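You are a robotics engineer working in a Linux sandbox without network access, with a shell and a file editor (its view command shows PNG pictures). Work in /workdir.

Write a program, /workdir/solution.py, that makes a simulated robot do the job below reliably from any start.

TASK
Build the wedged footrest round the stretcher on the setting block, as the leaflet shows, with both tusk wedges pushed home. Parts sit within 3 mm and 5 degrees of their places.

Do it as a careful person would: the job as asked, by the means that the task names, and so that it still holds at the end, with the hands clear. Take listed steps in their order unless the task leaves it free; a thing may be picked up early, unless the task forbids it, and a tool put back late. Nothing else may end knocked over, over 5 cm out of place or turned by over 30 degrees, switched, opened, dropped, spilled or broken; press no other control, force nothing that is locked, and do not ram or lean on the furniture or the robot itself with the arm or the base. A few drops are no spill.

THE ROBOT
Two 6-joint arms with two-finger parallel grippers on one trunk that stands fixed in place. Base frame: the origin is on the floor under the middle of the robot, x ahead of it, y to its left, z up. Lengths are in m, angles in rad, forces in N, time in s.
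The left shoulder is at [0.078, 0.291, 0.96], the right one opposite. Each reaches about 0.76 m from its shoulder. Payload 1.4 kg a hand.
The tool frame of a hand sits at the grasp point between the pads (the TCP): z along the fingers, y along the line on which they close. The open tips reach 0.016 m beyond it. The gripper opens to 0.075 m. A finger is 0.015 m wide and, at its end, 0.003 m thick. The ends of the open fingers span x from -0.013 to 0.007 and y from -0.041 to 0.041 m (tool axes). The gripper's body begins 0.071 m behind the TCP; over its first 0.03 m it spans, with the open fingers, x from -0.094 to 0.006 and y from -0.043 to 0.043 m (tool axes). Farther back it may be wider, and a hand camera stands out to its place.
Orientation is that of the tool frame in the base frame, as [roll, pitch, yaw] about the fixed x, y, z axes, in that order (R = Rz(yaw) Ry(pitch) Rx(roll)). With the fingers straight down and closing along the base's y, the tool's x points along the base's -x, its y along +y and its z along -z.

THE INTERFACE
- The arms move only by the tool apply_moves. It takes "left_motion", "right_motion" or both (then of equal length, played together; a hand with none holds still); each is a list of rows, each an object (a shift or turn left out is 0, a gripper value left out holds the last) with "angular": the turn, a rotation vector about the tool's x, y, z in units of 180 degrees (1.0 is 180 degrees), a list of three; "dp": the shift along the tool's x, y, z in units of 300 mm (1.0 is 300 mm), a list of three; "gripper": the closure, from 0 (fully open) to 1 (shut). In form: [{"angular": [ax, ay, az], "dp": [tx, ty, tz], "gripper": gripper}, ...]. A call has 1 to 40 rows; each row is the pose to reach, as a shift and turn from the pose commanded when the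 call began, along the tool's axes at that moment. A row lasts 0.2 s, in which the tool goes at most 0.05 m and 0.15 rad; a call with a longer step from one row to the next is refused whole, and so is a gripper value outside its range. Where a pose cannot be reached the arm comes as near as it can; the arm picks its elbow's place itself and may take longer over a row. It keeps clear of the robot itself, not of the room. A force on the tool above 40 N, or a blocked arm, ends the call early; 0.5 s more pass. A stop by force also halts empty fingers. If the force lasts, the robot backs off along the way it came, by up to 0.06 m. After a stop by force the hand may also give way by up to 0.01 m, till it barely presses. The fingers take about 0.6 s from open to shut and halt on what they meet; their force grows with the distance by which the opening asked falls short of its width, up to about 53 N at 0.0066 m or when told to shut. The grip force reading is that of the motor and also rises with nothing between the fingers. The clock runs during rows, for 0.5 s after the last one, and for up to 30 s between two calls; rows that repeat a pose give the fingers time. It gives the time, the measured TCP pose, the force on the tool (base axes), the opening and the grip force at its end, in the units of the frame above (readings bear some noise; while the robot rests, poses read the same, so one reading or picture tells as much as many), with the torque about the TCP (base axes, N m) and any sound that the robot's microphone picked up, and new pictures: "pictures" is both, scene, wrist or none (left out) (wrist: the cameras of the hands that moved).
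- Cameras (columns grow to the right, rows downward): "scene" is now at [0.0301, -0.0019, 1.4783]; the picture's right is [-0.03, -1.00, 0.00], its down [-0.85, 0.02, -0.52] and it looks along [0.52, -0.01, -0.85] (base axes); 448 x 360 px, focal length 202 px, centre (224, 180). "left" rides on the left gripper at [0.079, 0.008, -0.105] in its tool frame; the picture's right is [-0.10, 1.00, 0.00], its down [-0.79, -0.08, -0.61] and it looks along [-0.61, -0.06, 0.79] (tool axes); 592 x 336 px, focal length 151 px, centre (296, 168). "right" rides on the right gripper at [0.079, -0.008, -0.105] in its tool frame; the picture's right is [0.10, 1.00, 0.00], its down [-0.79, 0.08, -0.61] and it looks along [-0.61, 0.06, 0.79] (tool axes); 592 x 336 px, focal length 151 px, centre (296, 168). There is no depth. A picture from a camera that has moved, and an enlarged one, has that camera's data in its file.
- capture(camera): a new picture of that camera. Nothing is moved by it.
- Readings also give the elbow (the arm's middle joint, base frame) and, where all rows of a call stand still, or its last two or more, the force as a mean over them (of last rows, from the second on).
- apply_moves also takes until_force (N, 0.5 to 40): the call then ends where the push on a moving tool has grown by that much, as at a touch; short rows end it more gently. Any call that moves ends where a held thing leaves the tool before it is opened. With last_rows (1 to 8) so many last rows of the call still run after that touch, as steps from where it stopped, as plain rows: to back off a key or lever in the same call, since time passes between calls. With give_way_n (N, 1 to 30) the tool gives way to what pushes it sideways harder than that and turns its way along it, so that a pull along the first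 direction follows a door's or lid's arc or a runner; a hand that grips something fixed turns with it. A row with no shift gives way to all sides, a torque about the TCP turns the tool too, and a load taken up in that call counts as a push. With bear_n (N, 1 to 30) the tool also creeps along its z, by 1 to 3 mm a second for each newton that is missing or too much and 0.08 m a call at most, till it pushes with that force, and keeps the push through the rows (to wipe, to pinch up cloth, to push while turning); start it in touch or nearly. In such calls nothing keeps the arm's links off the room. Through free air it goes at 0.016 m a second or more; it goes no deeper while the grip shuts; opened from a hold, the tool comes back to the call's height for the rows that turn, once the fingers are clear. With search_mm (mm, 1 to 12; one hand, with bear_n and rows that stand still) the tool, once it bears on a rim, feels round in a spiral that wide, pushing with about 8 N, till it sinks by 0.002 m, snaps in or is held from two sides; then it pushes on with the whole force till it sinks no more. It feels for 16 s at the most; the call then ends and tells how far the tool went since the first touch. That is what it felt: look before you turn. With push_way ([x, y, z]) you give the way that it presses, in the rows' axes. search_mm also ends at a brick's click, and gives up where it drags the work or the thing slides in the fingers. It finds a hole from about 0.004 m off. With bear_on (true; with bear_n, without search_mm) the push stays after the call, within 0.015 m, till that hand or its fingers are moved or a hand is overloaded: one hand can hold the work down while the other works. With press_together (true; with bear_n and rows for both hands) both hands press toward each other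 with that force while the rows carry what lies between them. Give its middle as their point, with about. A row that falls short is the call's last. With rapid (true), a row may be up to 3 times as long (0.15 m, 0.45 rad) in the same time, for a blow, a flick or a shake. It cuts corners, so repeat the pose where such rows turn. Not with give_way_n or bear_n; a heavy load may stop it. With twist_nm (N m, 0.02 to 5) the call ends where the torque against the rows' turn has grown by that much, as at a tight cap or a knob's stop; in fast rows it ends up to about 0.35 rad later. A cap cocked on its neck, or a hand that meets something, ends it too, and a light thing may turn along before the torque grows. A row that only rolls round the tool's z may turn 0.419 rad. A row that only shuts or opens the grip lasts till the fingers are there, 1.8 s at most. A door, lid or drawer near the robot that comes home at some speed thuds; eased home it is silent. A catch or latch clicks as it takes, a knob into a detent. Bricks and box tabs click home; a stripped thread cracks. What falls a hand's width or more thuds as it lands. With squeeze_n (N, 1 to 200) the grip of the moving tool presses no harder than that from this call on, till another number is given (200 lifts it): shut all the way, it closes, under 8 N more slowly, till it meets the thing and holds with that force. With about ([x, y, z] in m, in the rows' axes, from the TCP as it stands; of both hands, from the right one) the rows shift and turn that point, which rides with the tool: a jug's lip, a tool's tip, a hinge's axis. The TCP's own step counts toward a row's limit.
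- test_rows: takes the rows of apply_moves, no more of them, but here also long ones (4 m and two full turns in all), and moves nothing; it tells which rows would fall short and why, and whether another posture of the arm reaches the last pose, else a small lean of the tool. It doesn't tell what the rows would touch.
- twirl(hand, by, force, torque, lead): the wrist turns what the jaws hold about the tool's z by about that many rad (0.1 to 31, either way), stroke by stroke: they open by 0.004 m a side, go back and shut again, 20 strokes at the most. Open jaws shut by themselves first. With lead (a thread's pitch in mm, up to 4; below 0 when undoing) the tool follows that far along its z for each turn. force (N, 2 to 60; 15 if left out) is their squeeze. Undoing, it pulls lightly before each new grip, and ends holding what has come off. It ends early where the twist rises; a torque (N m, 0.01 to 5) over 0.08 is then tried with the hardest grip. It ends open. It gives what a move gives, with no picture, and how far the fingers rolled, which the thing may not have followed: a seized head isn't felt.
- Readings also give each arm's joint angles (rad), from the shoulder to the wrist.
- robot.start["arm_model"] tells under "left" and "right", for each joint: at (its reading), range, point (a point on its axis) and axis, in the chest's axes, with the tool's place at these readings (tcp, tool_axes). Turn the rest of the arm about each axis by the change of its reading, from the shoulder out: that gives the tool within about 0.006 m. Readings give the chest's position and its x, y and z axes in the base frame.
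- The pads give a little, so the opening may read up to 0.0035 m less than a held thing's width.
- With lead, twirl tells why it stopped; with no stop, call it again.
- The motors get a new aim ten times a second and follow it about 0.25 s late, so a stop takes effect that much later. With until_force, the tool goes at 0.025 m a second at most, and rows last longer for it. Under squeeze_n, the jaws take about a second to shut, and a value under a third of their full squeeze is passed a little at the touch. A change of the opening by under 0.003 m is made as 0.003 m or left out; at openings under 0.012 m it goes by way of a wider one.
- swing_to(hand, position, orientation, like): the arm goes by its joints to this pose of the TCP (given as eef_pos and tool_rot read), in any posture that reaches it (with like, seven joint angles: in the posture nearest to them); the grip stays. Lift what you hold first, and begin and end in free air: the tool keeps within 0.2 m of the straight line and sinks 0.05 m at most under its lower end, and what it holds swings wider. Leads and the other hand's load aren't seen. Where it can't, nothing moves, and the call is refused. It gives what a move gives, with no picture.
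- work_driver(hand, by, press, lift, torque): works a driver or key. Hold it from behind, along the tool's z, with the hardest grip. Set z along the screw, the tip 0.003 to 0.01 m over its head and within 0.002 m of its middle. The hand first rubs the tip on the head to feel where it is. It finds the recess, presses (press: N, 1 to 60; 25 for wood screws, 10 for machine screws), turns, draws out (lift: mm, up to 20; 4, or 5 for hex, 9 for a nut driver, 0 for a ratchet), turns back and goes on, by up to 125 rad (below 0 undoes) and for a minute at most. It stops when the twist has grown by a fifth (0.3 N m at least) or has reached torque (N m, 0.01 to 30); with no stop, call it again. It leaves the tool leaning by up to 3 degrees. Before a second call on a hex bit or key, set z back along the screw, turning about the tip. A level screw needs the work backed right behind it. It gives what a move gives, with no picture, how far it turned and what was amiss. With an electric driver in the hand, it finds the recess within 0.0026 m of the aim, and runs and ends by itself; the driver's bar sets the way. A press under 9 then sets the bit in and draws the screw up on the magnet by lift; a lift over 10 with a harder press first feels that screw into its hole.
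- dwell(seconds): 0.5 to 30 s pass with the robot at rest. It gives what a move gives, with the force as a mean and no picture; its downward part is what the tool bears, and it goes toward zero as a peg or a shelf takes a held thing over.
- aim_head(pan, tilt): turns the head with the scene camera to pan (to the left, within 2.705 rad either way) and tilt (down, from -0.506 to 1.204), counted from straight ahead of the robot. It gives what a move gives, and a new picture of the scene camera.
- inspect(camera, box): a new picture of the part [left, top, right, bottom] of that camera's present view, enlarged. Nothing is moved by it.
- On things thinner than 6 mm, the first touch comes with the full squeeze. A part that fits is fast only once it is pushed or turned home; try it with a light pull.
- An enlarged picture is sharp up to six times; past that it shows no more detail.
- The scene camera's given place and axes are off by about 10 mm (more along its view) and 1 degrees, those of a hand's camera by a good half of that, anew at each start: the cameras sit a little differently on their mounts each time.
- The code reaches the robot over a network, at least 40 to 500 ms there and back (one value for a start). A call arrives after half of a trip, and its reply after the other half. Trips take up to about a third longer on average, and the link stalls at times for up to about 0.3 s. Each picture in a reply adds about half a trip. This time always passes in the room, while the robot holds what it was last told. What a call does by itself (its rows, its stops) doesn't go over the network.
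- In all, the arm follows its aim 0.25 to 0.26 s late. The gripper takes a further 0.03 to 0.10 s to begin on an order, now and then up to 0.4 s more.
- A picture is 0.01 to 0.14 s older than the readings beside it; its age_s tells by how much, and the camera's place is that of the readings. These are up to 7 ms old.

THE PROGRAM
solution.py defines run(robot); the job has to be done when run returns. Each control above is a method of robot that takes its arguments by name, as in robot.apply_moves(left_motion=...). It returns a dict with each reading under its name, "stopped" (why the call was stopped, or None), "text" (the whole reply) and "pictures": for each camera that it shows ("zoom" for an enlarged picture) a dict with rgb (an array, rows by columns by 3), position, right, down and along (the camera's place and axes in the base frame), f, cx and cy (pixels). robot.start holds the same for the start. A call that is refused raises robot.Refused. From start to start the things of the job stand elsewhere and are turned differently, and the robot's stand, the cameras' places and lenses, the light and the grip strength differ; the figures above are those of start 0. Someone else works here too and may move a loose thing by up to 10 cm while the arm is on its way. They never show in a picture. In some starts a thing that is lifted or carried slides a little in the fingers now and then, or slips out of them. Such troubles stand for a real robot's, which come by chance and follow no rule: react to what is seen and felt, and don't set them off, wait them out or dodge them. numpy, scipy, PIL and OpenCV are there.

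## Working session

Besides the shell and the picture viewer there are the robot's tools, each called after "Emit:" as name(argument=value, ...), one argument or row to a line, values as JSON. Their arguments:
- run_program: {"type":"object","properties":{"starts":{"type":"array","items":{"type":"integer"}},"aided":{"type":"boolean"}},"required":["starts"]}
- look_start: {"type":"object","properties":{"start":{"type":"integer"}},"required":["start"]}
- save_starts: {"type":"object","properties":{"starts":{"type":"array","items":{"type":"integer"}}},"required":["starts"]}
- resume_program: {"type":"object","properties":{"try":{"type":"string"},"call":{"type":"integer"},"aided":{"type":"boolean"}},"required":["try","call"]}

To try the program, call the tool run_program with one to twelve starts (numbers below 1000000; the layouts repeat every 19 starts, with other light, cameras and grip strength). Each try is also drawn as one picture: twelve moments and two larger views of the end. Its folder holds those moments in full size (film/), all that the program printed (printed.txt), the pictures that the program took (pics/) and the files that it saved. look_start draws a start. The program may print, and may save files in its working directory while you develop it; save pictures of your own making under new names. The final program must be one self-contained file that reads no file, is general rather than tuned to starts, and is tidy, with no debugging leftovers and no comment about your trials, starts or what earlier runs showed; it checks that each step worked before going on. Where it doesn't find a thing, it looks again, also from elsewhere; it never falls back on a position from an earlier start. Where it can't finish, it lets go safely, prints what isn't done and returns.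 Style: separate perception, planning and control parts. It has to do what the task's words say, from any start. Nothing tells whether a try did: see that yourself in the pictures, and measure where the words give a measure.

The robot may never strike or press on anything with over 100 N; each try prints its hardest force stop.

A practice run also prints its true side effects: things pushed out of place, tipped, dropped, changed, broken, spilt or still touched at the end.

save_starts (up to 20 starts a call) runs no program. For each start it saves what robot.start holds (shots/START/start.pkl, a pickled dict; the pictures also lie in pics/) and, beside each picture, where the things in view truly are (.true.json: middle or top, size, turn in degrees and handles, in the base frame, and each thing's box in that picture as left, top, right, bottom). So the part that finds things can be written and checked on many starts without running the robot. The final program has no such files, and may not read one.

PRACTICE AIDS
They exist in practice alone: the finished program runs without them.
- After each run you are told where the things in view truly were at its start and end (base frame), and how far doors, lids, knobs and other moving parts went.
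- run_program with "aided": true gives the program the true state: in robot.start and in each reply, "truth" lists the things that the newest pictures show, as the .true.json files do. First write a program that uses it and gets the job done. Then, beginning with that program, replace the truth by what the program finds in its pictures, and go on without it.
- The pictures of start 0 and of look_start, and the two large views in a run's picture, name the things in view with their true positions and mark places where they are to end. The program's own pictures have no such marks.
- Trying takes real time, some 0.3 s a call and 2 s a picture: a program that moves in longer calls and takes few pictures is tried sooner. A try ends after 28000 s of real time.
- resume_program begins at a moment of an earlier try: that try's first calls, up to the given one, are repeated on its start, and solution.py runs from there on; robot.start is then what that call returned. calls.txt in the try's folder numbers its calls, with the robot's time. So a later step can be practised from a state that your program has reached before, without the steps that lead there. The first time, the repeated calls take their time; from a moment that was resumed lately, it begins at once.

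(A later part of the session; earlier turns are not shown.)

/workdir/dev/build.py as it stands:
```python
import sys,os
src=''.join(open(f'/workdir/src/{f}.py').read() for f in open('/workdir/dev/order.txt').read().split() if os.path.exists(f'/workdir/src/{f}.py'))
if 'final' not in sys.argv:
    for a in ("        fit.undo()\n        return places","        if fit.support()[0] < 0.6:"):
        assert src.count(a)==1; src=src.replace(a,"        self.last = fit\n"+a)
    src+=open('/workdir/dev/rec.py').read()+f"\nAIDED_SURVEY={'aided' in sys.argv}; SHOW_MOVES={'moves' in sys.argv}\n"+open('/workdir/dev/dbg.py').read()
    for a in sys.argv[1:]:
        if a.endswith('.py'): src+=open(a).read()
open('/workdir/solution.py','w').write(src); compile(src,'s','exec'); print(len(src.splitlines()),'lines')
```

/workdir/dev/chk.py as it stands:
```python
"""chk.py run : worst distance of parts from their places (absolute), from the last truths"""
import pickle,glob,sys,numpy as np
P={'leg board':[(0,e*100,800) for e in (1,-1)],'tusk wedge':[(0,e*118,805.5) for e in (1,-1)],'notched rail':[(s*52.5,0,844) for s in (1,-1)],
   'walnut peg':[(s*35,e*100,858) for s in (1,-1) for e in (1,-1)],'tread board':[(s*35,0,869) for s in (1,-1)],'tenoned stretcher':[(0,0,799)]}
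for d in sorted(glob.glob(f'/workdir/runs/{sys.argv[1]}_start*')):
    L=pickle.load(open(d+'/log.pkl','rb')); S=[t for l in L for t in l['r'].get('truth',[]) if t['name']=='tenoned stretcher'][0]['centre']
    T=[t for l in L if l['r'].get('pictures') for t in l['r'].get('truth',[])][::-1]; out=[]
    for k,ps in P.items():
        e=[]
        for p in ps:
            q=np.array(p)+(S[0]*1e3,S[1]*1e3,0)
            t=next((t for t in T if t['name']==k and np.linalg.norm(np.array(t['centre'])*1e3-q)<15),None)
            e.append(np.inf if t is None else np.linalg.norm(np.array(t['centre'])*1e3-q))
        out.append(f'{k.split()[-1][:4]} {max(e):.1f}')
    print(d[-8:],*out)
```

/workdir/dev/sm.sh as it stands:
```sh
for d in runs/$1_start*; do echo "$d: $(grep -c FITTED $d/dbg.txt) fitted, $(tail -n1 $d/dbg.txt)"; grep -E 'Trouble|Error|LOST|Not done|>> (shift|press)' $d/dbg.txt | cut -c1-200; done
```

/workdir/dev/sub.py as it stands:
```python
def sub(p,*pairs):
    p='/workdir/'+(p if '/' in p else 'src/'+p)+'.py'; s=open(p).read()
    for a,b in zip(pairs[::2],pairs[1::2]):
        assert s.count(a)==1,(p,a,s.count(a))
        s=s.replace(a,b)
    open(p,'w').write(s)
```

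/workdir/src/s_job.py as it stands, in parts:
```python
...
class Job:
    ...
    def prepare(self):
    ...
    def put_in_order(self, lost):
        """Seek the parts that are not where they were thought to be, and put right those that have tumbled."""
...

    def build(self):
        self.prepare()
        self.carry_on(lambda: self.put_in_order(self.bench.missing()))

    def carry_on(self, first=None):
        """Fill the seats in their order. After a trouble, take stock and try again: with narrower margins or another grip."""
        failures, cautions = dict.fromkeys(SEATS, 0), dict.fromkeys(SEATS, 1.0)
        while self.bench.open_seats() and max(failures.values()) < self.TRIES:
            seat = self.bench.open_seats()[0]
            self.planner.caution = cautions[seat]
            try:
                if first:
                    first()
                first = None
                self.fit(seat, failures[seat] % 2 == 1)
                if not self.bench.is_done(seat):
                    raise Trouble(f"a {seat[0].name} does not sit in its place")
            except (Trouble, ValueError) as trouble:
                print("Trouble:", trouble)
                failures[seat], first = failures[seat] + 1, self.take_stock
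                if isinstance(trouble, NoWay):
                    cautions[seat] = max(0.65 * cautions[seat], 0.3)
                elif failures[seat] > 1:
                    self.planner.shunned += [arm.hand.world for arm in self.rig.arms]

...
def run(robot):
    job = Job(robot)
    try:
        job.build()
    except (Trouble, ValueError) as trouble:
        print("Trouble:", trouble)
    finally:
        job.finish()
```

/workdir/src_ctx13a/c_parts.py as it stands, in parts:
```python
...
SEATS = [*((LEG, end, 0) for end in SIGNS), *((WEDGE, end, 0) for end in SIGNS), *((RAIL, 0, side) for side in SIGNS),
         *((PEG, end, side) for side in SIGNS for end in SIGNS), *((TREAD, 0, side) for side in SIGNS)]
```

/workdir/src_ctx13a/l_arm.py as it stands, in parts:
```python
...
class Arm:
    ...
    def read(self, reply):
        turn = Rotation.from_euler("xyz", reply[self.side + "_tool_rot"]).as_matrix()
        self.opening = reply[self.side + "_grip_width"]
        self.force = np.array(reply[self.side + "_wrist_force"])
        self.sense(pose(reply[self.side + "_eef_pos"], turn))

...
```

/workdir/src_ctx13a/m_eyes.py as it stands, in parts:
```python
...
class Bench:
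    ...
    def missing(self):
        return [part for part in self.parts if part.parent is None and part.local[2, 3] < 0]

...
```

```bash
cd /workdir; cat src/p_plan.py
```

```text
# ======================================================================================
# Planning: grips and ways
# ======================================================================================

PAD = 8 * MM
TRAVEL_HEIGHT = 0.905
TAKE_LEANS = np.array([0, 6, -6, 12, -12, 18, -18, 24, -24]) * DEG
LEG_RUN = 60 * MM
BACK_OFF = 70 * MM
LEG_WAY = Shape(grain=50).add_box((-10, 74), (-68, 68), (-70, 60))


def grips_of(kind):
    """All the tool's poses on a part of this kind, in the part's axes, and how far off the best hold each is."""
    yaw = 0 if kind.across is Y else np.pi / 2
    grips = [pose(hold, hand_turn(yaw + flip, tilt)) @ pose(-PAD * Z) for hold in kind.holds
             for flip in ([0, np.pi] if kind.turns == 1 else [0]) for tilt in np.arange(-90, 91, 10) * DEG]
    grips = np.array(grips)
    return grips, np.linalg.norm((grips @ pose(PAD * Z))[:, :3, 3] - kind.holds[0], axis=1)


def fill_in(corners, stride=12 * MM):
    """The poses along straight ways from corner to corner."""
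    poses = list(corners[:1])
    for start, end in zip(corners, corners[1:]):
        poses += between(start, end, int(np.linalg.norm(end[:3, 3] - start[:3, 3]) / stride) + 1)
    return np.array(poses)


class Move:
    """How a part gets to a goal: by which arm and grip, and by which shifts it leaves its place.

    For the arm to reach so far, the hand may have to lean about the part's long axis: then take differs
    from grip (both are in the part's axes), or the part arrives turned by lean.
    """

    def __init__(self, part, arm, goal, take=None, grip=None, way_out=None, lean=0 * X, cost=0.0):
        self.part, self.arm, self.goal, self.take, self.grip = part, arm, goal, take, grip
        self.way_out, self.lean, self.cost = way_out, lean, cost
        self.base, self.place, self.seat, self.gates, self.drop, self.aside = None, goal, None, (), 0.0, 0 * X

    def into(self, base, seat=None, drop=0.0, aside=0 * X):
        """The goal is a drop over a seat on the stretcher or over a hole in the peg holder, not on the table.

        The part comes down to its first gate so far aside.
        """
        self.base, self.seat, self.drop, self.aside, self.cost = base, seat, drop, aside, self.cost + 100 * drop
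        self.place = shifted(inverse(base.world) @ self.goal, -drop * Z)
        self.gates = self.part.kind.gates if seat else [13 * MM]
        return self

    def is_awkward(self):
        return np.linalg.norm(self.lean) > 7 * DEG or abs(self.grip[0, 3]) > 90 * MM or self.drop > 6 * MM


class Planner:
    def __init__(self, rig, bench):
        self.rig, self.bench, self.caution = rig, bench, 1.0
        self.shunned = []

    @property
    def least_room(self):
        return 0.08 * self.caution

    @contextlib.contextmanager
    def cautious(self, factor):
        """Plan with all margins so many times as wide."""
        self.caution *= factor
        yield
        self.caution /= factor

    def hand_gap(self, arm, angles, opening, things):
        """For each set of angles, how much room the arm has beyond a margin that grows away from the fingertips."""
        frames = arm.frames(angles)
        hand = np.vstack([PALM.skin, apply(arm.camera.local, CAMERA.skin),
                          *(shape.skin + sign * opening / 2 * Y for sign, shape in FINGERS.items())])
        links = [apply(frames[:, index], link.shape.skin) for index, link in enumerate(arm.links, 1)]
        points = np.concatenate([apply(frames[:, 6], hand), *links[1:]], axis=1)
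        margins = np.full(points.shape[1], 12 * MM)
        margins[:len(hand)] = 1.2 * MM + 0.04 * (16 * MM - hand[:, 2])
        room = np.minimum(gaps(points, things), points[..., 2] - TABLE) - margins * self.caution
        outermost = np.vstack([apply(arm.camera.local, CAMERA.box_corners()), hand[len(PALM.skin) + len(CAMERA.skin)::3]])
        return np.minimum(room.min(axis=1), self.body_gap(arm, angles, outermost) - 2 * MM * self.caution)

    def body_gap(self, arm, angles, points):
        """How far points of the hand stay from the trunk and the upper arm, as the robot itself reckons it."""
        frames = arm.chain.frames(angles)
        local = apply(np.linalg.inv(frames[:, 1]) @ frames[:, 6], points)
        from_arm = np.linalg.norm(local - np.clip(local[..., 2:], 0, arm.chain.lengths[1]) * Z, axis=-1) - 55 * MM
        return np.minimum(gaps(apply(frames[:, 6], points), [self.rig.trunk]), from_arm).min(axis=1)

    def climb(self, arm, tool, shifts, top=TRAVEL_HEIGHT):
        """The tool's corners through the shifts and then up to the top, drawn in as far as the arm needs."""
        corners = [tool] + [shifted(tool, shift) for shift in shifts]
        inward = unit((arm.chain.base[:3, 3] - tool[:3, 3]) * (1, 1, 0))
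        up = max(top - corners[-1][2, 3], 20 * MM) * Z
        tops = np.array([shifted(corners[-1], up + pull * inward) for pull in np.arange(0, 0.1, 0.01)])
        return corners + [tops[np.argmax(arm.angles_for(tops)[1] > self.least_room)]]

    def is_clear(self, arm, corners, opening, things):
        angles, room = arm.angles_for(fill_in(corners))
        return room.min() > self.least_room and self.hand_gap(arm, angles, opening, things).min() > 0

    def ways_out(self, part, things):
        """The shifts by which the part can leave its place: straight up, or first aside."""
        load = np.vstack([apply(other.world, other.shape.skin) for other in self.bench.with_riders(part)])
        things = [thing for thing in things if not thing.rides_on(part) and thing is not part.parent]
        needed = min(3 * MM, gaps(load, things).min() - 0.5 * MM)
        height = (30 if part.parent is None else 40) * MM * Z

        def room(shifts):
            return gaps(load + shifts[:, None], things, 12 * MM).min(axis=1)

        rises = np.outer(np.arange(0, 100, 8) * MM, Z)
        if room(rises).min() > needed:
            return [[height]]
        ways = []
        for angle in np.arange(16) * np.pi / 8:
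            for aside in np.outer(np.arange(15, 240, 15) * MM, rotation(angle * Z) @ part.world[:3, 0]) + 4 * MM * Z:
                if room(aside[None])[0] < needed:
                    break
                above = room(aside + rises)
                if above.min() > needed and above[4:].min() > 8 * MM:
                    ways.append([4 * MM * Z, aside, aside + height])
                    break
        return sorted(ways, key=lambda way: np.linalg.norm(way[-1]))

    def plan(self, part, goal, way_in, arms=None, things=None, leans=(0,), stays=False):
        """The handiest move of the part to the goal pose among the things, or None. One that stays is not lifted."""
        kind, start, count = part.kind, part.world, len(part.kind.symmetries)
        things = self.bench.things() if things is None else things
        others = [thing for thing in things if not thing.rides_on(part)]
        grips, off_centre = grips_of(kind)
        take_leans = TAKE_LEANS if kind in (RAIL, TREAD) else (0,)
        options = []
        for arm in arms or self.rig.arms:
            takes, take_costs = self.stances(arm, start, kind, grips, take_leans, 30 * MM)
            gives, give_costs = self.stances(arm, goal, kind, grips, leans, way_in[-1][2])
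            sight = gaps((grips @ arm.camera.local)[:, :3, 3], [Frame(np.eye(4), kind.shape)])
            blinded = np.where(sight < 18 * MM, np.inf, 50 * (40 * MM - sight))
            totals = take_costs.min(axis=1) + give_costs.min(axis=1) + off_centre * 25 + blinded
            options += [(totals[index], arm, grips[index], takes[index], take_costs[index], gives[index], give_costs[index])
                        for index in np.flatnonzero(np.isfinite(totals))]
        ways_out = self.ways_out(part, things) if options and not stays else [[30 * MM * Z]]

        def handy(arm, tools, costs, opening, obstacles):
            ranked = np.argsort(costs)[:min(14, np.isfinite(costs).sum())]
            return ranked[self.hand_gap(arm, arm.angles_for(tools[ranked])[0], opening, obstacles) > 0]

        best, least = None, np.inf
        for total, arm, grip, takes, take_costs, gives, give_costs in sorted(options, key=lambda option: option[0]):
            if total > least - 0.05 or not ways_out:
                break
            take_options = handy(arm, takes, take_costs, kind.opening, things)
            give = next((index for index in (handy(arm, gives, give_costs, kind.width + 6 * MM, others) if len(take_options) else ())
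                         if self.is_clear(arm, self.climb(arm, gives[index], way_in), kind.width, others)
                         and self.is_clear(arm, self.climb(arm, gives[index], [20 * MM * Z]), kind.width + 6 * MM, others)),
                        None)
            take, way_out = next(((index, way) for index in (() if give is None else take_options)
                                  if self.is_clear(arm, self.climb(arm, takes[index], [30 * MM * Z]), kind.opening, things)
                                  for way in ways_out
                                  if self.is_clear(arm, self.climb(arm, takes[index], way), kind.width, others)), (None, None))
            cost = np.inf if take is None else total + take_costs[take] - take_costs.min() + give_costs[give] - give_costs.min()
            if cost < least:
                own, other = kind.symmetries[take % count], kind.symmetries[give % count]
                best, least = Move(part, arm, goal @ other @ inverse(own), inverse(start) @ takes[take], own @ grip,
                                   way_out, leans[give // count] * goal[:3, 0], cost), cost
        return best

    def stances(self, arm, place, kind, grips, leans, rise):
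        """For each grip, the tool's poses on a part at this place, and how awkward each is for the arm."""
        places = [turned_about(place, place[:3, 3], lean * place[:3, 0]) @ kind.symmetries for lean in leans]
        tools = np.concatenate(places) @ grips[:, None]
        room = np.minimum(arm.angles_for(tools)[1], arm.angles_for(pose(rise * Z) @ tools)[1])
        tilt = np.arctan2(-tools[..., 2, 0], -tools[..., 2, 2])
        costs = np.abs(tilt - 10 * DEG) + 4 * np.maximum(0.4 - room, 0) + 25 * np.repeat(np.abs(leans), len(kind.symmetries))
        costs += 20 * np.maximum(TRUNK.high[0] + 25 * MM - (tools @ arm.camera.local)[..., 0, 3], 0)
        for other in self.shunned:
            near = np.linalg.norm(tools[..., :2, 3] - other[:2, 3], axis=-1) < 25 * MM
            costs += 1.5 * (near & (np.abs(tools[..., :3, :3] - other[:3, :3]).max(axis=(-2, -1)) < 0.25))
        return tools, np.where((room > self.least_room) & (np.abs(tilt) < 75 * DEG), costs, np.inf)

    def plan_fitting(self, part, seat, things=None):
        """The move that brings a part to the seat or, if it is a leg, before its tenon."""
        kind, stretcher = part.kind, self.bench.stretcher
        goal = stretcher.world @ place_of(*seat)
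        if kind is LEG:
            outward = LEG_RUN * goal[:3, 0]
            way_in, stays = [outward, outward + 30 * MM * Z], part is self.bench.occupant(seat)
            move = self.plan(part, goal, way_in, [self.rig.arms[seat[1] > 0]], things, stays=stays)
            return move and move.into(stretcher, seat)
        leans = np.array([0, 2, 4, 6, 9]) * DEG if kind in (RAIL, TREAD) else (0,)
        aside = 11 * MM * goal[:3, 0] * (kind is WEDGE)
        for drop in kind.drops:
            above = (kind.gates[0] - drop + 12 * MM) * Z
            move = self.plan(part, shifted(goal, drop * Z), [above, above + aside], things=things, leans=leans)
            if move:
                return move.into(stretcher, seat, drop, aside)
        return None

    def plan_press(self, seat):
        """The arm, and its tool's pose on the part, with which the shut fingertips best push it down into its seat."""
        bench, kind, place = self.bench, seat[0], place_of(*seat)
        part, alongs = bench.occupant(seat), {WEDGE: (2, 5), PEG: (0,)}.get(kind, (0, -40, 40, -80, 80))
        points = apply(place, [(along * MM, 0, kind.shape.high[2]) for along in alongs])
        points = apply(bench.stretcher.world, points + bench.stray_of(seat, points))
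        yaws = yaw_of(bench.stretcher.world) + np.arange(0, 360, 15) * DEG
        stances = list(itertools.product(points, yaws, np.arange(-10, 51, 10) * DEG))
        tools = np.array([pose(point, hand_turn(yaw, tilt)) @ pose(-16 * MM * Z) for point, yaw, tilt in stances])
        costs = np.array([abs(tilt) - 100 * point[2] for point, _, tilt in stances])
        others, options = [thing for thing in bench.things() if thing is not part], []
        for arm in self.rig.arms:
            room = np.minimum(*(arm.angles_for(pose(height * Z) @ tools)[1] for height in (-0.06, 0.04)))
            options += [(cost + 4 * max(0.4 - spare, 0), arm, tool)
                        for cost, tool, spare in zip(costs, tools, room) if spare > self.least_room]
        for _, arm, tool in sorted(options, key=lambda option: option[0]):
            if self.is_clear(arm, self.climb(arm, shifted(tool, -bench.height_in(seat) * Z), [30 * MM * Z]), 3 * MM, others):
                return arm, inverse(part.world) @ tool
        raise NoWay(f"the fingertips do not get at the {part.name}")

    def is_handy(self, part, seat):
        move = self.plan_fitting(part, seat)
        return move is not None and not move.is_awkward()

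    def to_come(self, kinds):
        """The parts of these kinds as they will stand in the footrest."""
        return [Frame(place_of(*seat), seat[0].shape, self.bench.stretcher) for seat in SEATS if seat[0] in kinds]

    def site(self):
        """The room that the legs need to slide on."""
        return [Frame(place_of(LEG, end), LEG_WAY, self.bench.stretcher) for end in SIGNS]

    def can_serve(self, parts, seats):
        """Whether the parts can be shared out so that one can be brought to each seat."""
        possible = functools.cache(lambda part, seat: self.plan_fitting(part, seat) is not None)
        return any(all(map(possible, order, seats)) for order in itertools.permutations(parts))

    def can_take(self, part, things=None):
        leans = TAKE_LEANS if part.kind in (RAIL, TREAD) else (0,)
        return self.plan(part, part.world, [30 * MM * Z], things=things, leans=leans) is not None

    def stays_handy(self, part):
        """Whether the part, or what it holds, can still be taken when the footrest has grown beside it."""
        bench = self.bench
        if part.kind is LEG:
            return self.can_serve(bench.loose(LEG), bench.open_seats(LEG))
        things = [thing for thing in bench.things() if thing not in bench.loose(LEG)]
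        if part.kind is not HOLDER:
            return self.can_take(part, things + self.to_come((LEG, WEDGE, RAIL, TREAD)))
        return all(self.can_take(rider, things + self.to_come([LEG] if rider.kind is WEDGE else [LEG, WEDGE, RAIL]))
                   for rider in bench.with_riders(part) if rider is not part)

    def in_the_way(self, part):
        return gaps(apply(part.world, part.shape.skin), self.site()).min() < 7 * MM

    def free_spots(self, part):
        """Where the part can be left, the nearest first: each a pose and the frame in which it is given.

        Pegs and wedges go into the holder, other parts on the bare table, clear of all things and of the
        site. The peg holder is no part of the footrest, so it gets only as far as a nudge.
        """
        bench, nudge = self.bench, part.kind is HOLDER
        if part.kind in IN_HOLDER:
            return [(place, bench.holder) for place in bench.free_sockets(part)]
        start = bench.holder_home if nudge else part.world
        reach, pitch, turns = (38 * MM, 6 * MM, np.arange(-20, 21, 4)) if nudge else (0.6, 25 * MM, np.arange(-90, 90, 15))
        shifts = np.arange(-(reach // pitch), reach // pitch + 1) * pitch
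        steps = np.array([step for step in itertools.product(shifts, shifts, turns * DEG) if np.hypot(*step[:2]) < reach])
        steps = steps[np.argsort(np.hypot(steps[:, 0], steps[:, 1]) + 0.06 * np.abs(steps[:, 2]))]
        spots = axis_turns(2, steps[:, 2] + yaw_of(start))
        spots[:, :3, 3] = np.c_[start[:2, 3] + steps[:, :2], np.full(len(steps), part.kind.lies_at)]
        outline = np.unique(np.round(part.shape.skin * (1, 1, 0) / (10 * MM)), axis=0, return_index=True)[1]
        points, table = apply(spots, part.shape.skin[outline]), bench.table
        cells = np.clip(np.round(table.cells(points)).astype(int), 0, (len(table.YS) - 1, len(table.XS) - 1))
        on_table = nudge | (table.bare[cells[..., 1], cells[..., 0]].min(axis=1) > 15 * MM)
        spots, points = spots[on_table], points[on_table]
        others = [thing for thing in bench.things() if not thing.rides_on(part)] + self.site()
        others += [] if nudge else self.to_come([TREAD])
        clear = gaps(points, others).min(axis=1) if len(spots) else np.zeros(0)
        margins = (12 * MM, 8 * MM, 4 * MM) if nudge else (30 * MM, 15 * MM)
        return [(spot, None) for least in margins for spot in spots[clear > least]]

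    def plan_shift(self, part, good):
        """A move of the part to a free spot, for which good() holds when the part lies there, best with room to spare."""
        tried, moves, apart = [], [], {HOLDER: 12, PEG: 1, WEDGE: 1}.get(part.kind, 45) * MM
        for spot, base in self.free_spots(part) if self.can_take(part) else ():
            ends = apply(spot, part.shape.box_corners())
            if any(np.abs(ends - other).max() < apart for other in tried):
                continue
            tried.append(ends)
            with part.imagined(spot, base):
                suits, goal = good(), part.world
            move = suits and self.plan(part, goal, [30 * MM * Z])
            if move:
                with part.imagined(spot, base), self.cautious(1.5):
                    move.cost += 0.1 * len(moves) + (0 if good() else 1.5)
                moves.append(move.into(base) if base else move)
            if len(tried) > 120 or any(move.cost < 1.2 + 0.4 * len(moves) for move in moves):
                break
        return min(moves, key=lambda move: move.cost, default=None)

    def plan_deposit(self, arm, part, grip, spots, drop=0.0):
        """A move that leaves the part a drop over the first of the spots that the arm gets to with this grip, or None."""
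        others = [thing for thing in self.bench.things() if not thing.rides_on(part)]
        goals = np.array([Frame(spot, parent=base).world for spot, base in spots]).reshape(-1, 1, 4, 4) @ part.kind.symmetries
        goals = pose(drop * Z) @ goals
        tools = pose(2 * MM * Z * part.tumbled) @ goals @ grip
        for spot, turn in np.argwhere(arm.angles_for(tools)[1] > 1.5 * self.least_room)[:300]:
            if self.is_clear(arm, self.climb(arm, tools[spot, turn], [30 * MM * Z]), part.kind.width + 8 * MM, others):
                move, base = Move(part, arm, goals[spot, turn]), spots[spot][1]
                return move.into(base, drop=drop) if base else move
        return None

    def plan_return(self, arm):
        """A move that leaves the held part where it came from or at another free spot, with the grip as it is."""
        part, origin = arm.held, arm.origin
        with part.imagined(origin.local, origin.parent):
            spots = self.free_spots(part)
            if abs(part.world[2, 3] - part.kind.lies_at) < 0.1 * MM and not self.in_the_way(part):
                spots.insert(0, (part.world, None))
        for factor, drop in ((1, 0), (0.6, 0), (0.2, 0), (0.2, 4), (0.2, 9), (0.2, 16), (0.2, 30)):
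            with self.cautious(factor):
                move = self.plan_deposit(arm, part, inverse(part.local), spots, drop * MM)
            if move:
                return move
        raise NoWay(f"there is no spot to put the {part.name} down")

    def plan_meeting(self, giver, part, take):
        """Where the giver best holds out a fallen part, and a grip by which the other hand can then stand it up."""
        taker, proper, random = self.rig.other(giver), part.kind.proper, np.random.default_rng(0)
        others = [thing for thing in self.bench.things() if thing is not part]
        tools = np.array([pose(point, turn) for point, turn in zip(
            random.uniform((0.33, -0.08, 0.98), (0.5, 0.08, 1.08), (3000, 3)), Rotation.random(3000, random).as_matrix())])
        angles, room = giver.angles_for(tools)
        room = np.minimum(room, giver.angles_for(tools @ pose(-BACK_OFF * Z))[1])
        chosen = np.flatnonzero(room > 3 * self.least_room)
        chosen = chosen[self.hand_gap(giver, angles[chosen], part.kind.width, others) > 20 * MM]
        grips, off_centre = grips_of(proper)
        costs = np.repeat(25 * off_centre + np.abs(np.arctan2(-grips[:, 2, 0], -grips[:, 2, 2]) - 10 * DEG), len(proper.symmetries))
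        grips = (proper.symmetries @ grips[:, None]).reshape(-1, 4, 4)
        stand_in = Part(proper, part.world @ inverse(part.kind.axes))
        spots = self.free_spots(stand_in)
        stand_in.local, stand_in.parent = inverse(take) @ inverse(part.kind.axes), giver.hand
        for grip in grips[np.argsort(costs)[:150]]:
            ways = (tools[chosen] @ stand_in.local @ grip)[:, None] @ np.array([pose(-back * Z) for back in (0, 0.03, BACK_OFF)])
            reaches, spare = taker.angles_for(ways)
            spare = np.minimum(spare.min(axis=1), room[chosen])
            for index in np.argsort(-spare)[:min(3, (spare > 3 * self.least_room).sum())]:
                with giver.imagined(angles[chosen[index]]), self.cautious(2):
                    gap = self.hand_gap(taker, reaches[index], proper.opening, [*others, *giver.all_parts(), stand_in]).min()
                if gap > 0:
                    with part.imagined(NOWHERE, None), self.cautious(1.2):
                        if self.plan_deposit(taker, stand_in, grip, spots):
                            return tools[chosen[index]], grip
                    break
        return None

    def plan_righting(self, part):
        """The move that lifts a fallen part, the tool's pose in which it is held out, and the other hand's grip."""
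        moves = filter(None, (self.plan(part, part.world, [30 * MM * Z], [arm]) for arm in self.rig.arms))
        for move in sorted(moves, key=lambda move: move.cost):
            meeting = self.plan_meeting(move.arm, part, move.take)
            if meeting:
                return move, *meeting
        return None

    def lookouts(self, points, count):
        """Arms and tool poses from which their cameras see the points best, each adding to those before it."""
        things, random, options = self.bench.things(), np.random.default_rng(0), []
        for arm in self.rig.arms:
            draws = random.uniform((0.25, -0.1, 0.92, -2, -0.3, -0.6), (0.65, 0.5, 1.0, 2, 0.3, 0), (700, 6))
            tools = np.array([pose((x, arm.sign * y, z), rotation(lean * Y) @ hand_turn(yaw, tilt))
                              for x, y, z, yaw, tilt, lean in draws])
            angles, room = arm.angles_for(tools)
            for index in np.flatnonzero(room > 3 * self.least_room)[:100]:
                camera = tools[index] @ arm.camera.local
                right, down, depth = apply(inverse(camera), points).T
                hidden = np.any([hidden_by(thing, camera[:3, 3], points) for thing in things], axis=0)
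                seen = (np.abs(right) < 1.5 * depth) & (-depth < down) & (down < 0) & (depth < 0.4) & ~hidden
                if self.hand_gap(arm, angles[[index]], FULL_OPENING, things)[0] > 15 * MM:
                    options.append((arm, tools[index], seen / np.hypot(np.hypot(right, down), depth)))
        if not options:
            raise NoWay("there is no place to look from")
        weights = np.ones(len(points))
        for _ in range(count):
            arm, tool, seen = max(options, key=lambda option: weights @ option[2])
            weights[seen > 0] *= 0.2
            yield arm, tool

    def route(self, arm, tool, opening):
        """Joint angles that lead the arm, with what it holds, to the tool pose."""
        end, room = arm.angles_for(tool)
        if room < 0:
            raise NoWay(f"the {arm.side} arm does not reach that far")
        held = self.bench.with_riders(arm.hand)
        things = [thing for thing in self.bench.things() if thing not in held] + self.rig.other(arm).all_parts()
        load = [apply(inverse(arm.hand.world) @ part.world, part.shape.skin[::3]) for part in held]

        def slack(vias):
            corners = [arm.angles, *vias, end]
            angles = np.vstack([np.linspace(a, b, int(np.abs(b - a).max() / 0.06) + 2) for a, b in zip(corners, corners[1:])])
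            tools = arm.frames(angles)[:, 6]
            free = self.hand_gap(arm, angles, opening, things)
            for skin in load:
                points = apply(tools, skin)
                free = np.minimum(free, np.minimum(gaps(points, [*things, self.rig.trunk]), points[..., 2] - TABLE).min(axis=1))
            way = np.r_[0, np.cumsum(np.linalg.norm(np.diff(tools[:, :3, 3], axis=0), axis=1))]
            wanted = np.minimum(np.minimum(free[0] + 0.1 * way, free[-1] + 0.1 * (way[-1] - way)) - 3 * MM, 18 * MM)
            return (free - wanted).min(), (free - min(free[0], free[-1], 3 * MM)).min()

        random, best = np.random.default_rng(0), (-np.inf, None)
        ends = arm.frames(np.array([arm.angles, end]))[:, 6]
        for attempt in range(150):
            vias = []
            if attempt:
                shifts = random.uniform((-0.12, -0.06, 0), (0.03, 0.06, 0.14), (2, 3)) * min(1, 0.3 + attempt / 15)
                vias, room = arm.angles_for(np.array([shifted(*pair) for pair in zip(ends, shifts)]))
                if room.min() < self.least_room:
                    continue
            spare, least = slack(vias)
            if spare >= 0:
                return [*vias, end]
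            if least >= -1 * MM and spare > best[0]:
                best = spare, [*vias, end]
        if best[1] is None:
            raise NoWay(f"no free way for the {arm.side} arm")
        return best[1]
```

```bash
cd /workdir; python3 - <<'E'
exec(open('dev/sub.py').read())
sub('s_job','''    def build(self):
        self.prepare()
        self.carry_on(lambda: self.put_in_order(self.bench.missing()))

    def carry_on(self, first=None):
''','''    def build(self):
''','''        failures, cautions = dict.fromkeys(SEATS, 0), dict.fromkeys(SEATS, 1.0)
''','''        failures, cautions = dict.fromkeys(SEATS, 0), dict.fromkeys(SEATS, 1.0)
        chore = functools.partial(self.put_in_order, self.bench.missing())
''','''                if first:
                    first()
                first = None
''','''                if chore:
                    chore()
                chore = None
''','failures[seat], first =','failures[seat], chore =','''        job.build()
''','''        job.prepare()
        job.build()
''')
E
grep -ln "carry_on\|Job.build" dev/*.py; tail -42 src/s_job.py; python3 dev/build.py
```

```text
dev/x1.py
dev/x2.py
dev/x5.py
dev/x6.py
dev/x7.py
            self.skills.insert(move)
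        if not bench.is_done(seat) or (seat[0] is WEDGE and bench.height_in(seat) > 1.2 * MM):
            self.skills.press(seat, *self.planner.plan_press(seat))

    def build(self):
        """Fill the seats in their order. After a trouble, take stock and try again: with narrower margins or another grip."""
        failures, cautions = dict.fromkeys(SEATS, 0), dict.fromkeys(SEATS, 1.0)
        chore = functools.partial(self.put_in_order, self.bench.missing())
        while self.bench.open_seats() and max(failures.values()) < self.TRIES:
            seat = self.bench.open_seats()[0]
            self.planner.caution = cautions[seat]
            try:
                if chore:
                    chore()
                chore = None
                self.fit(seat, failures[seat] % 2 == 1)
                if not self.bench.is_done(seat):
                    raise Trouble(f"a {seat[0].name} does not sit in its place")
            except (Trouble, ValueError) as trouble:
                print("Trouble:", trouble)
                failures[seat], chore = failures[seat] + 1, self.take_stock
                if isinstance(trouble, NoWay):
                    cautions[seat] = max(0.65 * cautions[seat], 0.3)
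                elif failures[seat] > 1:
                    self.planner.shunned += [arm.hand.world for arm in self.rig.arms]

    def finish(self):
        for arm in self.rig.arms:
            self.skills.give_up(arm)
        left = [seat[0].name for seat in self.bench.open_seats()]
        print("Not done. Parts not in their places: " + ", ".join(left) if left else "The footrest is built.")


def run(robot):
    job = Job(robot)
    try:
        job.prepare()
        job.build()
    except (Trouble, ValueError) as trouble:
        print("Trouble:", trouble)
    finally:
        job.finish()
2722 lines
```

Emit:
run_program(
  starts=[156,158,159,160,161,162,163,164],
  aided=true,
)

```text
start 156: the program ran to its end; ended at 1178 s after 729 calls; force stops 0; side effects: none; picture: runs/037_start156/film.png
truly, at the start (base frame, m): leg board middle [0.439, 0.296, 0.8], turned -100.0 degrees; tusk wedge middle [0.399, 0.211, 0.777], turned -99.0 degrees; notched rail middle [0.437, -0.225, 0.756], turned 165.0 degrees; tread board middle [0.421, 0.393, 0.749], turned -8.0 degrees; leg board middle [0.605, -0.113, 0.8], turned -61.0 degrees; tusk wedge middle [0.364, -0.01, 0.777], turned -99.0 degrees; notched rail middle [0.463, -0.335, 0.756], turned -173.0 degrees; tread board middle [0.437, 0.497, 0.749], turned 179.0 degrees; walnut peg middle [0.392, 0.168, 0.766], turned -99.0 degrees; walnut peg middle [0.385, 0.125, 0.766], turned -99.0 degrees; walnut peg middle [0.378, 0.081, 0.766], turned -99.0 degrees; walnut peg middle [0.371, 0.038, 0.766], turned -99.0 degrees; star knob middle [0.396, -0.46, 0.752], turned 90.0 degrees; star knob middle [0.476, -0.46, 0.752], turned 90.0 degrees; seat slat middle [0.449, -0.533,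 0.75], turned 1.0 degrees; peg holder middle [0.382, 0.103, 0.749], turned -99.0 degrees
truly, at the end (base frame, m): leg board middle [0.502, 0.2, 0.8], turned -91.0 degrees; tusk wedge middle [0.5, -0.018, 0.805], turned -91.0 degrees; notched rail middle [0.553, 0.1, 0.844], turned 89.0 degrees; tread board middle [0.467, 0.101, 0.869], turned -91.0 degrees; leg board middle [0.5, 0.0, 0.8], turned -91.0 degrees; tusk wedge middle [0.502, 0.218, 0.805], turned 89.0 degrees; notched rail middle [0.449, 0.1, 0.844], turned -91.0 degrees; tread board middle [0.536, 0.1, 0.869], turned 89.0 degrees; walnut peg middle [0.467, 0.201, 0.858], turned -98.0 degrees; walnut peg middle [0.535, 0.0, 0.858], turned -147.0 degrees; walnut peg middle [0.465, 0.001, 0.858], turned -125.0 degrees; walnut peg middle [0.537, 0.2, 0.858], turned -125.0 degrees; star knob middle [0.396, -0.46, 0.752], turned 90.0 degrees; seat slat middle [0.449, -0.533, 0.75], turned 1.0 degrees; seat slat middle [0.446, -0.604, 0.75], turned 0.0 degrees; star knob middle [0.476, -0.46, 0.752], turned 90.0 degrees

start 158: the program ran to its end; ended at 904 s after 595 calls; force stops 0; side effects: none; picture: runs/037_start158/film.png
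truly, at the start (base frame, m): leg board middle [0.387, 0.146, 0.8], turned -89.0 degrees; tusk wedge middle [0.333, 0.079, 0.777], turned -122.0 degrees; notched rail middle [0.402, -0.345, 0.756], turned 17.0 degrees; tread board middle [0.338, 0.206, 0.749], turned 2.0 degrees; leg board middle [0.406, -0.252, 0.8], turned -87.0 degrees; tusk wedge middle [0.215, -0.111, 0.777], turned -122.0 degrees; notched rail middle [0.413, -0.469, 0.756], turned -177.0 degrees; tread board middle [0.347, 0.351, 0.749], turned 7.0 degrees; walnut peg middle [0.31, 0.043, 0.766], turned -122.0 degrees; walnut peg middle [0.287, 0.005, 0.766], turned -122.0 degrees; walnut peg middle [0.263, -0.032, 0.766], turned -122.0 degrees; walnut peg middle [0.24, -0.069, 0.766], turned -122.0 degrees; tenoned stretcher middle [0.401, -0.05, 0.799], turned -90.0 degrees; peg holder middle [0.275, -0.013, 0.749], turned -122.0 degrees; leaflet middle [0.661, -0.052, 0.873], turned -75.0 degrees
truly, at the end (base frame, m): leg board middle [0.401, 0.051, 0.8], turned -90.0 degrees; tusk wedge middle [0.401, 0.069, 0.805], turned 90.0 degrees; notched rail middle [0.453, -0.049, 0.844], turned 90.0 degrees; tread board middle [0.367, -0.049, 0.869], turned -90.0 degrees; leg board middle [0.401, -0.149, 0.8], turned -90.0 degrees; tusk wedge middle [0.401, -0.167, 0.805], turned -90.0 degrees; notched rail middle [0.349, -0.049, 0.844], turned -90.0 degrees; tread board middle [0.436, -0.05, 0.869], turned -90.0 degrees; walnut peg middle [0.366, 0.051, 0.858], turned -50.0 degrees; walnut peg middle [0.436, 0.051, 0.858], turned -34.0 degrees; walnut peg middle [0.366, -0.149, 0.858], turned 131.0 degrees; walnut peg middle [0.436, -0.149, 0.858], turned -169.0 degrees; star knob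 middle [0.296, -0.61, 0.752], turned 90.0 degrees; star knob middle [0.376, -0.61, 0.752], turned 90.0 degrees; seat slat middle [0.349, -0.683, 0.75], turned 1.0 degrees; seat slat middle [0.346, -0.754, 0.75], turned 0.0 degrees

start 159: the program ran to its end; ended at 1266 s after 709 calls; force stops 0; side effects: none; picture: runs/037_start159/film.png
truly, at the start (base frame, m): leg board middle [0.452, 0.23, 0.8], turned -98.0 degrees; tusk wedge middle [0.382, -0.003, 0.777], turned -101.0 degrees; notched rail middle [0.446, -0.275, 0.756], turned 0.0 degrees; tread board middle [0.415, 0.344, 0.749], turned 20.0 degrees; leg board middle [0.555, -0.211, 0.8], turned -98.0 degrees; tusk wedge middle [0.339, -0.223, 0.777], turned -101.0 degrees; notched rail middle [0.519, -0.409, 0.756], turned 47.0 degrees; tread board middle [0.528, 0.113, 0.749], turned 5.0 degrees; walnut peg middle [0.374, -0.046, 0.766], turned -101.0 degrees; walnut peg middle [0.365, -0.089, 0.766], turned -101.0 degrees; walnut peg middle [0.357, -0.132, 0.766], turned -101.0 degrees; walnut peg middle [0.348, -0.175, 0.766], turned -101.0 degrees; peg holder middle [0.361, -0.11, 0.749], turned -101.0 degrees; tenoned stretcher middle [0.501, 0.0, 0.799], turned -90.0 degrees
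truly, at the end (base frame, m): leg board middle [0.5, 0.101, 0.8], turned -90.0 degrees; tusk wedge middle [0.501, 0.119, 0.805], turned 90.0 degrees; notched rail middle [0.449, 0.001, 0.844], turned 90.0 degrees; tread board middle [0.536, 0.001, 0.869], turned -90.0 degrees; leg board middle [0.501, -0.098, 0.8], turned -90.0 degrees; tusk wedge middle [0.502, -0.116, 0.805], turned -90.0 degrees; notched rail middle [0.553, 0.002, 0.844], turned 90.0 degrees; tread board middle [0.466, 0.001, 0.869], turned -90.0 degrees; walnut peg middle [0.536, -0.099, 0.858], turned -146.0 degrees; walnut peg middle [0.466, -0.098, 0.858], turned 169.0 degrees; walnut peg middle [0.466, 0.101, 0.858], turned -168.0 degrees; star knob middle [0.399, -0.566, 0.752], turned 90.0 degrees; seat slat middle [0.449, -0.633, 0.75], turned 1.0 degrees; star knob middle [0.476, -0.56, 0.752], turned 90.0 degrees; seat slat middle [0.446, -0.704, 0.75], turned 0.0 degrees

start 160: the program ran to its end; ended at 930 s after 598 calls; force stops 0; side effects: none; picture: runs/037_start160/film.png
truly, at the start (base frame, m): leg board middle [0.443, 0.186, 0.8], turned -100.0 degrees; tusk wedge middle [0.324, 0.057, 0.777], turned -88.0 degrees; notched rail middle [0.418, -0.244, 0.756], turned 9.0 degrees; tread board middle [0.423, 0.255, 0.749], turned 0.0 degrees; leg board middle [0.466, -0.184, 0.8], turned -91.0 degrees; tusk wedge middle [0.333, -0.166, 0.777], turned -88.0 degrees; notched rail middle [0.626, -0.427, 0.756], turned 86.0 degrees; tread board middle [0.414, 0.345, 0.749], turned -5.0 degrees; walnut peg middle [0.325, 0.014, 0.766], turned -88.0 degrees; walnut peg middle [0.327, -0.03, 0.766], turned -88.0 degrees; walnut peg middle [0.329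, -0.074, 0.766], turned -88.0 degrees; walnut peg middle [0.331, -0.118, 0.766], turned -88.0 degrees; peg holder middle [0.328, -0.052, 0.749], turned -88.0 degrees; tenoned stretcher middle [0.501, 0.0, 0.799], turned -90.0 degrees
truly, at the end (base frame, m): leg board middle [0.501, 0.101, 0.8], turned -90.0 degrees; tusk wedge middle [0.501, 0.119, 0.805], turned 90.0 degrees; notched rail middle [0.553, 0.001, 0.844], turned 90.0 degrees; tread board middle [0.536, 0.0, 0.869], turned -90.0 degrees; leg board middle [0.501, -0.099, 0.8], turned -90.0 degrees; tusk wedge middle [0.501, -0.117, 0.805], turned -90.0 degrees; notched rail middle [0.449, 0.001, 0.844], turned -90.0 degrees; tread board middle [0.466, 0.0, 0.869], turned -90.0 degrees; walnut peg middle [0.466, -0.099, 0.858], turned -56.0 degrees; walnut peg middle [0.536, -0.099, 0.858], turned -101.0 degrees; walnut peg middle [0.536, 0.101, 0.858], turned -146.0 degrees; walnut peg middle [0.466, 0.101, 0.858], turned -125.0 degrees; star knob middle [0.396, -0.56, 0.752], turned 90.0 degrees; seat slat middle [0.449, -0.633, 0.75], turned 1.0 degrees; star knob middle [0.476, -0.56, 0.752], turned 90.0 degrees; seat slat middle [0.446, -0.704, 0.75], turned 0.0 degrees

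start 161: the program ran to its end; ended at 1217 s after 703 calls; force stops 0; side effects: none; picture: runs/037_start161/film.png
truly, at the start (base frame, m): leg board middle [0.534, 0.11, 0.8], turned -105.0 degrees; tusk wedge middle [0.262, 0.001, 0.777], turned -64.0 degrees; notched rail middle [0.379, -0.371, 0.756], turned -12.0 degrees; tread board middle [0.402, 0.19, 0.749], turned 0.0 degrees; leg board middle [0.497, -0.28, 0.8], turned -98.0 degrees; tusk wedge middle [0.362, -0.2, 0.777], turned -64.0 degrees; notched rail middle [0.423, -0.528, 0.756], turned 21.0 degrees; tread board middle [0.475, 0.292, 0.749], turned -11.0 degrees; walnut peg middle [0.281, -0.038, 0.766], turned -64.0 degrees; walnut peg middle [0.301, -0.077, 0.766], turned -64.0 degrees; walnut peg middle [0.32, -0.117, 0.766], turned -64.0 degrees; walnut peg middle [0.34, -0.156, 0.766], turned -64.0 degrees; peg holder middle [0.311, -0.097, 0.749], turned -64.0 degrees; tenoned stretcher middle [0.451, -0.1, 0.799], turned -90.0 degrees
truly, at the end (base frame, m): leg board middle [0.451, 0.001, 0.8], turned -90.0 degrees; tusk wedge middle [0.451, -0.217, 0.805], turned -90.0 degrees; notched rail middle [0.503, -0.099, 0.844], turned 90.0 degrees; tread board middle [0.416, -0.1, 0.869], turned -90.0 degrees; leg board middle [0.451, -0.199, 0.8], turned -90.0 degrees; tusk wedge middle [0.451, 0.019, 0.805], turned 90.0 degrees; notched rail middle [0.399, -0.099, 0.844], turned 90.0 degrees; tread board middle [0.486, -0.1, 0.869], turned -90.0 degrees; walnut peg middle [0.486, -0.199, 0.858], turned 169.0 degrees; walnut peg middle [0.416, -0.199, 0.858], turned 146.0 degrees; walnut peg middle [0.416, 0.001, 0.858], turned -83.0 degrees; walnut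 peg middle [0.486, 0.001, 0.858], turned 11.0 degrees; star knob middle [0.346, -0.66, 0.752], turned 90.0 degrees; star knob middle [0.426, -0.66, 0.752], turned 90.0 degrees; seat slat middle [0.399, -0.733, 0.75], turned 1.0 degrees; seat slat middle [0.396, -0.804, 0.75], turned 0.0 degrees

start 162: the program ran to its end; ended at 854 s after 582 calls; force stops 0; side effects: none; picture: runs/037_start162/film.png
truly, at the start (base frame, m): leg board middle [0.445, 0.198, 0.8], turned -90.0 degrees; tusk wedge middle [0.384, 0.122, 0.777], turned -117.0 degrees; notched rail middle [0.35, -0.309, 0.756], turned -9.0 degrees; tread board middle [0.376, 0.279, 0.749], turned -2.0 degrees; leg board middle [0.496, -0.204, 0.8], turned -94.0 degrees; tusk wedge middle [0.281, -0.077, 0.777], turned -117.0 degrees; notched rail middle [0.527, -0.419, 0.756], turned 160.0 degrees; tread board middle [0.443, 0.405, 0.749], turned -11.0 degrees; walnut peg middle [0.364, 0.084, 0.766], turned -117.0 degrees; walnut peg middle [0.344, 0.045, 0.766], turned -117.0 degrees; walnut peg middle [0.324, 0.006, 0.766], turned -117.0 degrees; walnut peg middle [0.303, -0.034, 0.766], turned -117.0 degrees; tenoned stretcher middle [0.451, 0.0, 0.799], turned -90.0 degrees; peg holder middle [0.334, 0.025, 0.749], turned -117.0 degrees; leaflet middle [0.69, -0.105, 0.873], turned -94.0 degrees
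truly, at the end (base frame, m): leg board middle [0.452, 0.101, 0.8], turned -90.0 degrees; tusk wedge middle [0.452, 0.119, 0.805], turned 90.0 degrees; notched rail middle [0.399, 0.001, 0.844], turned 90.0 degrees; tread board middle [0.416, 0.0, 0.869], turned -90.0 degrees; leg board middle [0.45, -0.099, 0.8], turned -90.0 degrees; tusk wedge middle [0.451, -0.117, 0.805], turned -90.0 degrees; notched rail middle [0.503, 0.001, 0.844], turned -90.0 degrees; tread board middle [0.486, 0.0, 0.869], turned -90.0 degrees; walnut peg middle [0.417, 0.101, 0.858], turned -58.0 degrees; walnut peg middle [0.487, 0.1, 0.858], turned 169.0 degrees; walnut peg middle [0.416, -0.099, 0.858], turned 169.0 degrees; walnut peg middle [0.485, -0.099, 0.858], turned -34.0 degrees; star knob middle [0.346, -0.56, 0.752], turned 90.0 degrees; seat slat middle [0.399, -0.633, 0.75], turned 1.0 degrees; star knob middle [0.426, -0.56, 0.752], turned 90.0 degrees; seat slat middle [0.396, -0.704, 0.75], turned 0.0 degrees

start 163: the program ran to its end; ended at 974 s after 669 calls; force stops 0; side effects: none; picture: runs/037_start163/film.png
truly, at the start (base frame, m): leg board middle [0.371, 0.199, 0.8], turned -88.0 degrees; tusk wedge middle [0.384, 0.146, 0.777], turned -91.0 degrees; notched rail middle [0.514, -0.402, 0.756], turned 20.0 degrees; tread board middle [0.467, 0.332, 0.749], turned -10.0 degrees; leg board middle [0.41, -0.174, 0.8], turned -62.0 degrees; tusk wedge middle [0.381, -0.078, 0.777], turned -91.0 degrees; notched rail middle [0.409, -0.276, 0.756], turned 175.0 degrees; tread board middle [0.515, 0.433, 0.749], turned 179.0 degrees; walnut peg middle [0.384, 0.103, 0.766], turned -91.0 degrees; walnut peg middle [0.383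, 0.059, 0.766], turned -91.0 degrees; walnut peg middle [0.383, 0.015, 0.766], turned -91.0 degrees; walnut peg middle [0.382, -0.029, 0.766], turned -91.0 degrees; peg holder middle [0.383, 0.037, 0.749], turned -91.0 degrees; tenoned stretcher middle [0.501, 0.05, 0.799], turned -90.0 degrees
truly, at the end (base frame, m): leg board middle [0.502, 0.151, 0.8], turned -90.0 degrees; tusk wedge middle [0.502, 0.169, 0.805], turned 90.0 degrees; notched rail middle [0.553, 0.051, 0.844], turned 90.0 degrees; tread board middle [0.467, 0.051, 0.869], turned -90.0 degrees; leg board middle [0.502, -0.049, 0.8], turned -90.0 degrees; tusk wedge middle [0.501, -0.067, 0.805], turned -90.0 degrees; notched rail middle [0.45, 0.052, 0.844], turned -90.0 degrees; tread board middle [0.537, 0.05, 0.869], turned 90.0 degrees; walnut peg middle [0.467, 0.151, 0.858], turned 2.0 degrees; walnut peg middle [0.537, 0.151, 0.858], turned -82.0 degrees; walnut peg middle [0.537, -0.049, 0.858], turned -56.0 degrees; walnut peg middle [0.467, -0.049, 0.858], turned -87.0 degrees; star knob middle [0.396, -0.51, 0.752], turned 90.0 degrees; seat slat middle [0.449, -0.583, 0.75], turned 1.0 degrees; seat slat middle [0.446, -0.654, 0.75], turned 0.0 degrees; star knob middle [0.476, -0.51, 0.752], turned 90.0 degrees

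start 164: the program ran to its end; ended at 1204 s after 762 calls; force stops 0; side effects: none; picture: runs/037_start164/film.png
truly, at the start (base frame, m): leg board middle [0.654, 0.176, 0.8], turned -86.0 degrees; tusk wedge middle [0.389, 0.174, 0.777], turned -93.0 degrees; notched rail middle [0.465, -0.028, 0.756], turned -91.0 degrees; tread board middle [0.491, 0.293, 0.749], turned 0.0 degrees; leg board middle [0.555, -0.235, 0.8], turned -52.0 degrees; tusk wedge middle [0.377, -0.049, 0.777], turned -93.0 degrees; notched rail middle [0.479, -0.382, 0.756], turned -153.0 degrees; tread board middle [0.563, 0.37, 0.749], turned 0.0 degrees; walnut peg middle [0.387, 0.131, 0.766], turned -93.0 degrees; walnut peg middle [0.385, 0.087, 0.766], turned -93.0 degrees; walnut peg middle [0.382, 0.043, 0.766], turned -93.0 degrees; walnut peg middle [0.38, -0.001, 0.766], turned -93.0 degrees; peg holder middle [0.383, 0.065, 0.749], turned -93.0 degrees; tenoned stretcher middle [0.551, 0.0, 0.799], turned -90.0 degrees
truly, at the end (base frame, m): leg board middle [0.552, 0.101, 0.8], turned -90.0 degrees; tusk wedge middle [0.552, 0.119, 0.805], turned 90.0 degrees; notched rail middle [0.5, 0.001, 0.844], turned -90.0 degrees; tread board middle [0.586, 0.0, 0.869], turned -90.0 degrees; leg board middle [0.551, -0.099, 0.8], turned -90.0 degrees; tusk wedge middle [0.552, -0.117, 0.805], turned -90.0 degrees; notched rail middle [0.604, 0.0, 0.844], turned -90.0 degrees; tread board middle [0.517, 0.0, 0.869], turned -90.0 degrees; walnut peg middle [0.587, -0.099, 0.858], turned -101.0 degrees; walnut peg middle [0.587, 0.101, 0.858], turned -146.0 degrees; walnut peg middle [0.517, 0.1, 0.858], turned -80.0 degrees; walnut peg middle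 [0.517, -0.1, 0.858], turned -57.0 degrees; star knob middle [0.446, -0.56, 0.752], turned 90.0 degrees; seat slat middle [0.499, -0.633, 0.75], turned 1.0 degrees; star knob middle [0.526, -0.56, 0.752], turned 90.0 degrees
```

```bash
cd /workdir; bash dev/sm.sh 037; python3 dev/chk.py 037; grep -h "star knob" -o runs/037_start159/*.txt | head -1; ls runs/037_start159 | grep -v "^ov_\|^map_"; df -h /workdir | tail -1
```

```text
runs/037_start156: 11 fitted, END 729 1301
[33] >> shift peg holder 
[603] look l hand[-0.2  0.6  0.8  0.1 -0.1 -0. ] str:0.94/38 peg:1.00/13 rai:1.00/25 tre:0.42/95 leg:0.94/100 rai:0.92/18 tre:1.00/133 peg:1.00/6 peg:1.00/7 wed:0.97/26 | tre[  0.3 -12.3   0.    0.   
Trouble: the tread is not where it was
runs/037_start158: 11 fitted, END 595 1036
[33] >> shift peg holder 
[203] >> press  right 
runs/037_start159: 11 fitted, END 709 1335
[34] >> shift leg 
[59] >> shift tread 
[59] >> shift tread 
Trouble: the tread can't be got out of the way
[71] >> shift tread 
[78] look l hand[-0.3  1.2 -0.4 -0.1  0.5  0.2] str:0.88/150 tre:0.43/21 |  LOST ['tread'] (1.6s)
Trouble: the tread is not where it was
[102] >> shift tread 
runs/037_start160: 11 fitted, END 598 1019
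runs/037_start161: 11 fitted, END 703 1298
[35] >> shift peg holder 
[246] >> shift wedge 
runs/037_start162: 11 fitted, END 582 991
[32] >> shift peg holder 
runs/037_start163: 11 fitted, END 669 1081
Trouble: the fingers do not get down to the peg
runs/037_start164: 11 fitted, END 762 1348
[243] >> press  left 
[271] >> shift rail 
[271] >> shift rail 
Trouble: stopped in row 5 (right hand): the held thing left the tool; the commanded pose is now the measured one
start156 boar 1.0 wedg 1.1 rail 0.5 peg 1.4 boar 1.4 stre 0.0
start158 boar 1.0 wedg 1.1 rail 1.1 peg 1.0 boar 1.4 stre 1.0
start159 boar 2.0 wedg 2.3 rail 2.1 peg 2.0 boar 1.0 stre 1.0
start160 boar 1.0 wedg 1.1 rail 1.1 peg 1.0 boar 0.0 stre 1.0
start161 boar 1.0 wedg 1.1 rail 1.1 peg 1.0 boar 0.0 stre 1.0
start162 boar 1.4 wedg 1.5 rail 1.1 peg 1.4 boar 0.0 stre 1.0
start163 boar 1.4 wedg 1.5 rail 2.5 peg 1.4 boar 1.4 stre 1.0
start164 boar 1.4 wedg 1.5 rail 1.8 peg 1.4 boar 1.0 stre 1.4
calls.txt
dbg.txt
film
film.png
log.pkl
looks.pkl
pics
printed.txt
snaps.pkl
solution.py
states.pkl
/dev/vda        252G   13G   69G  16% /
```

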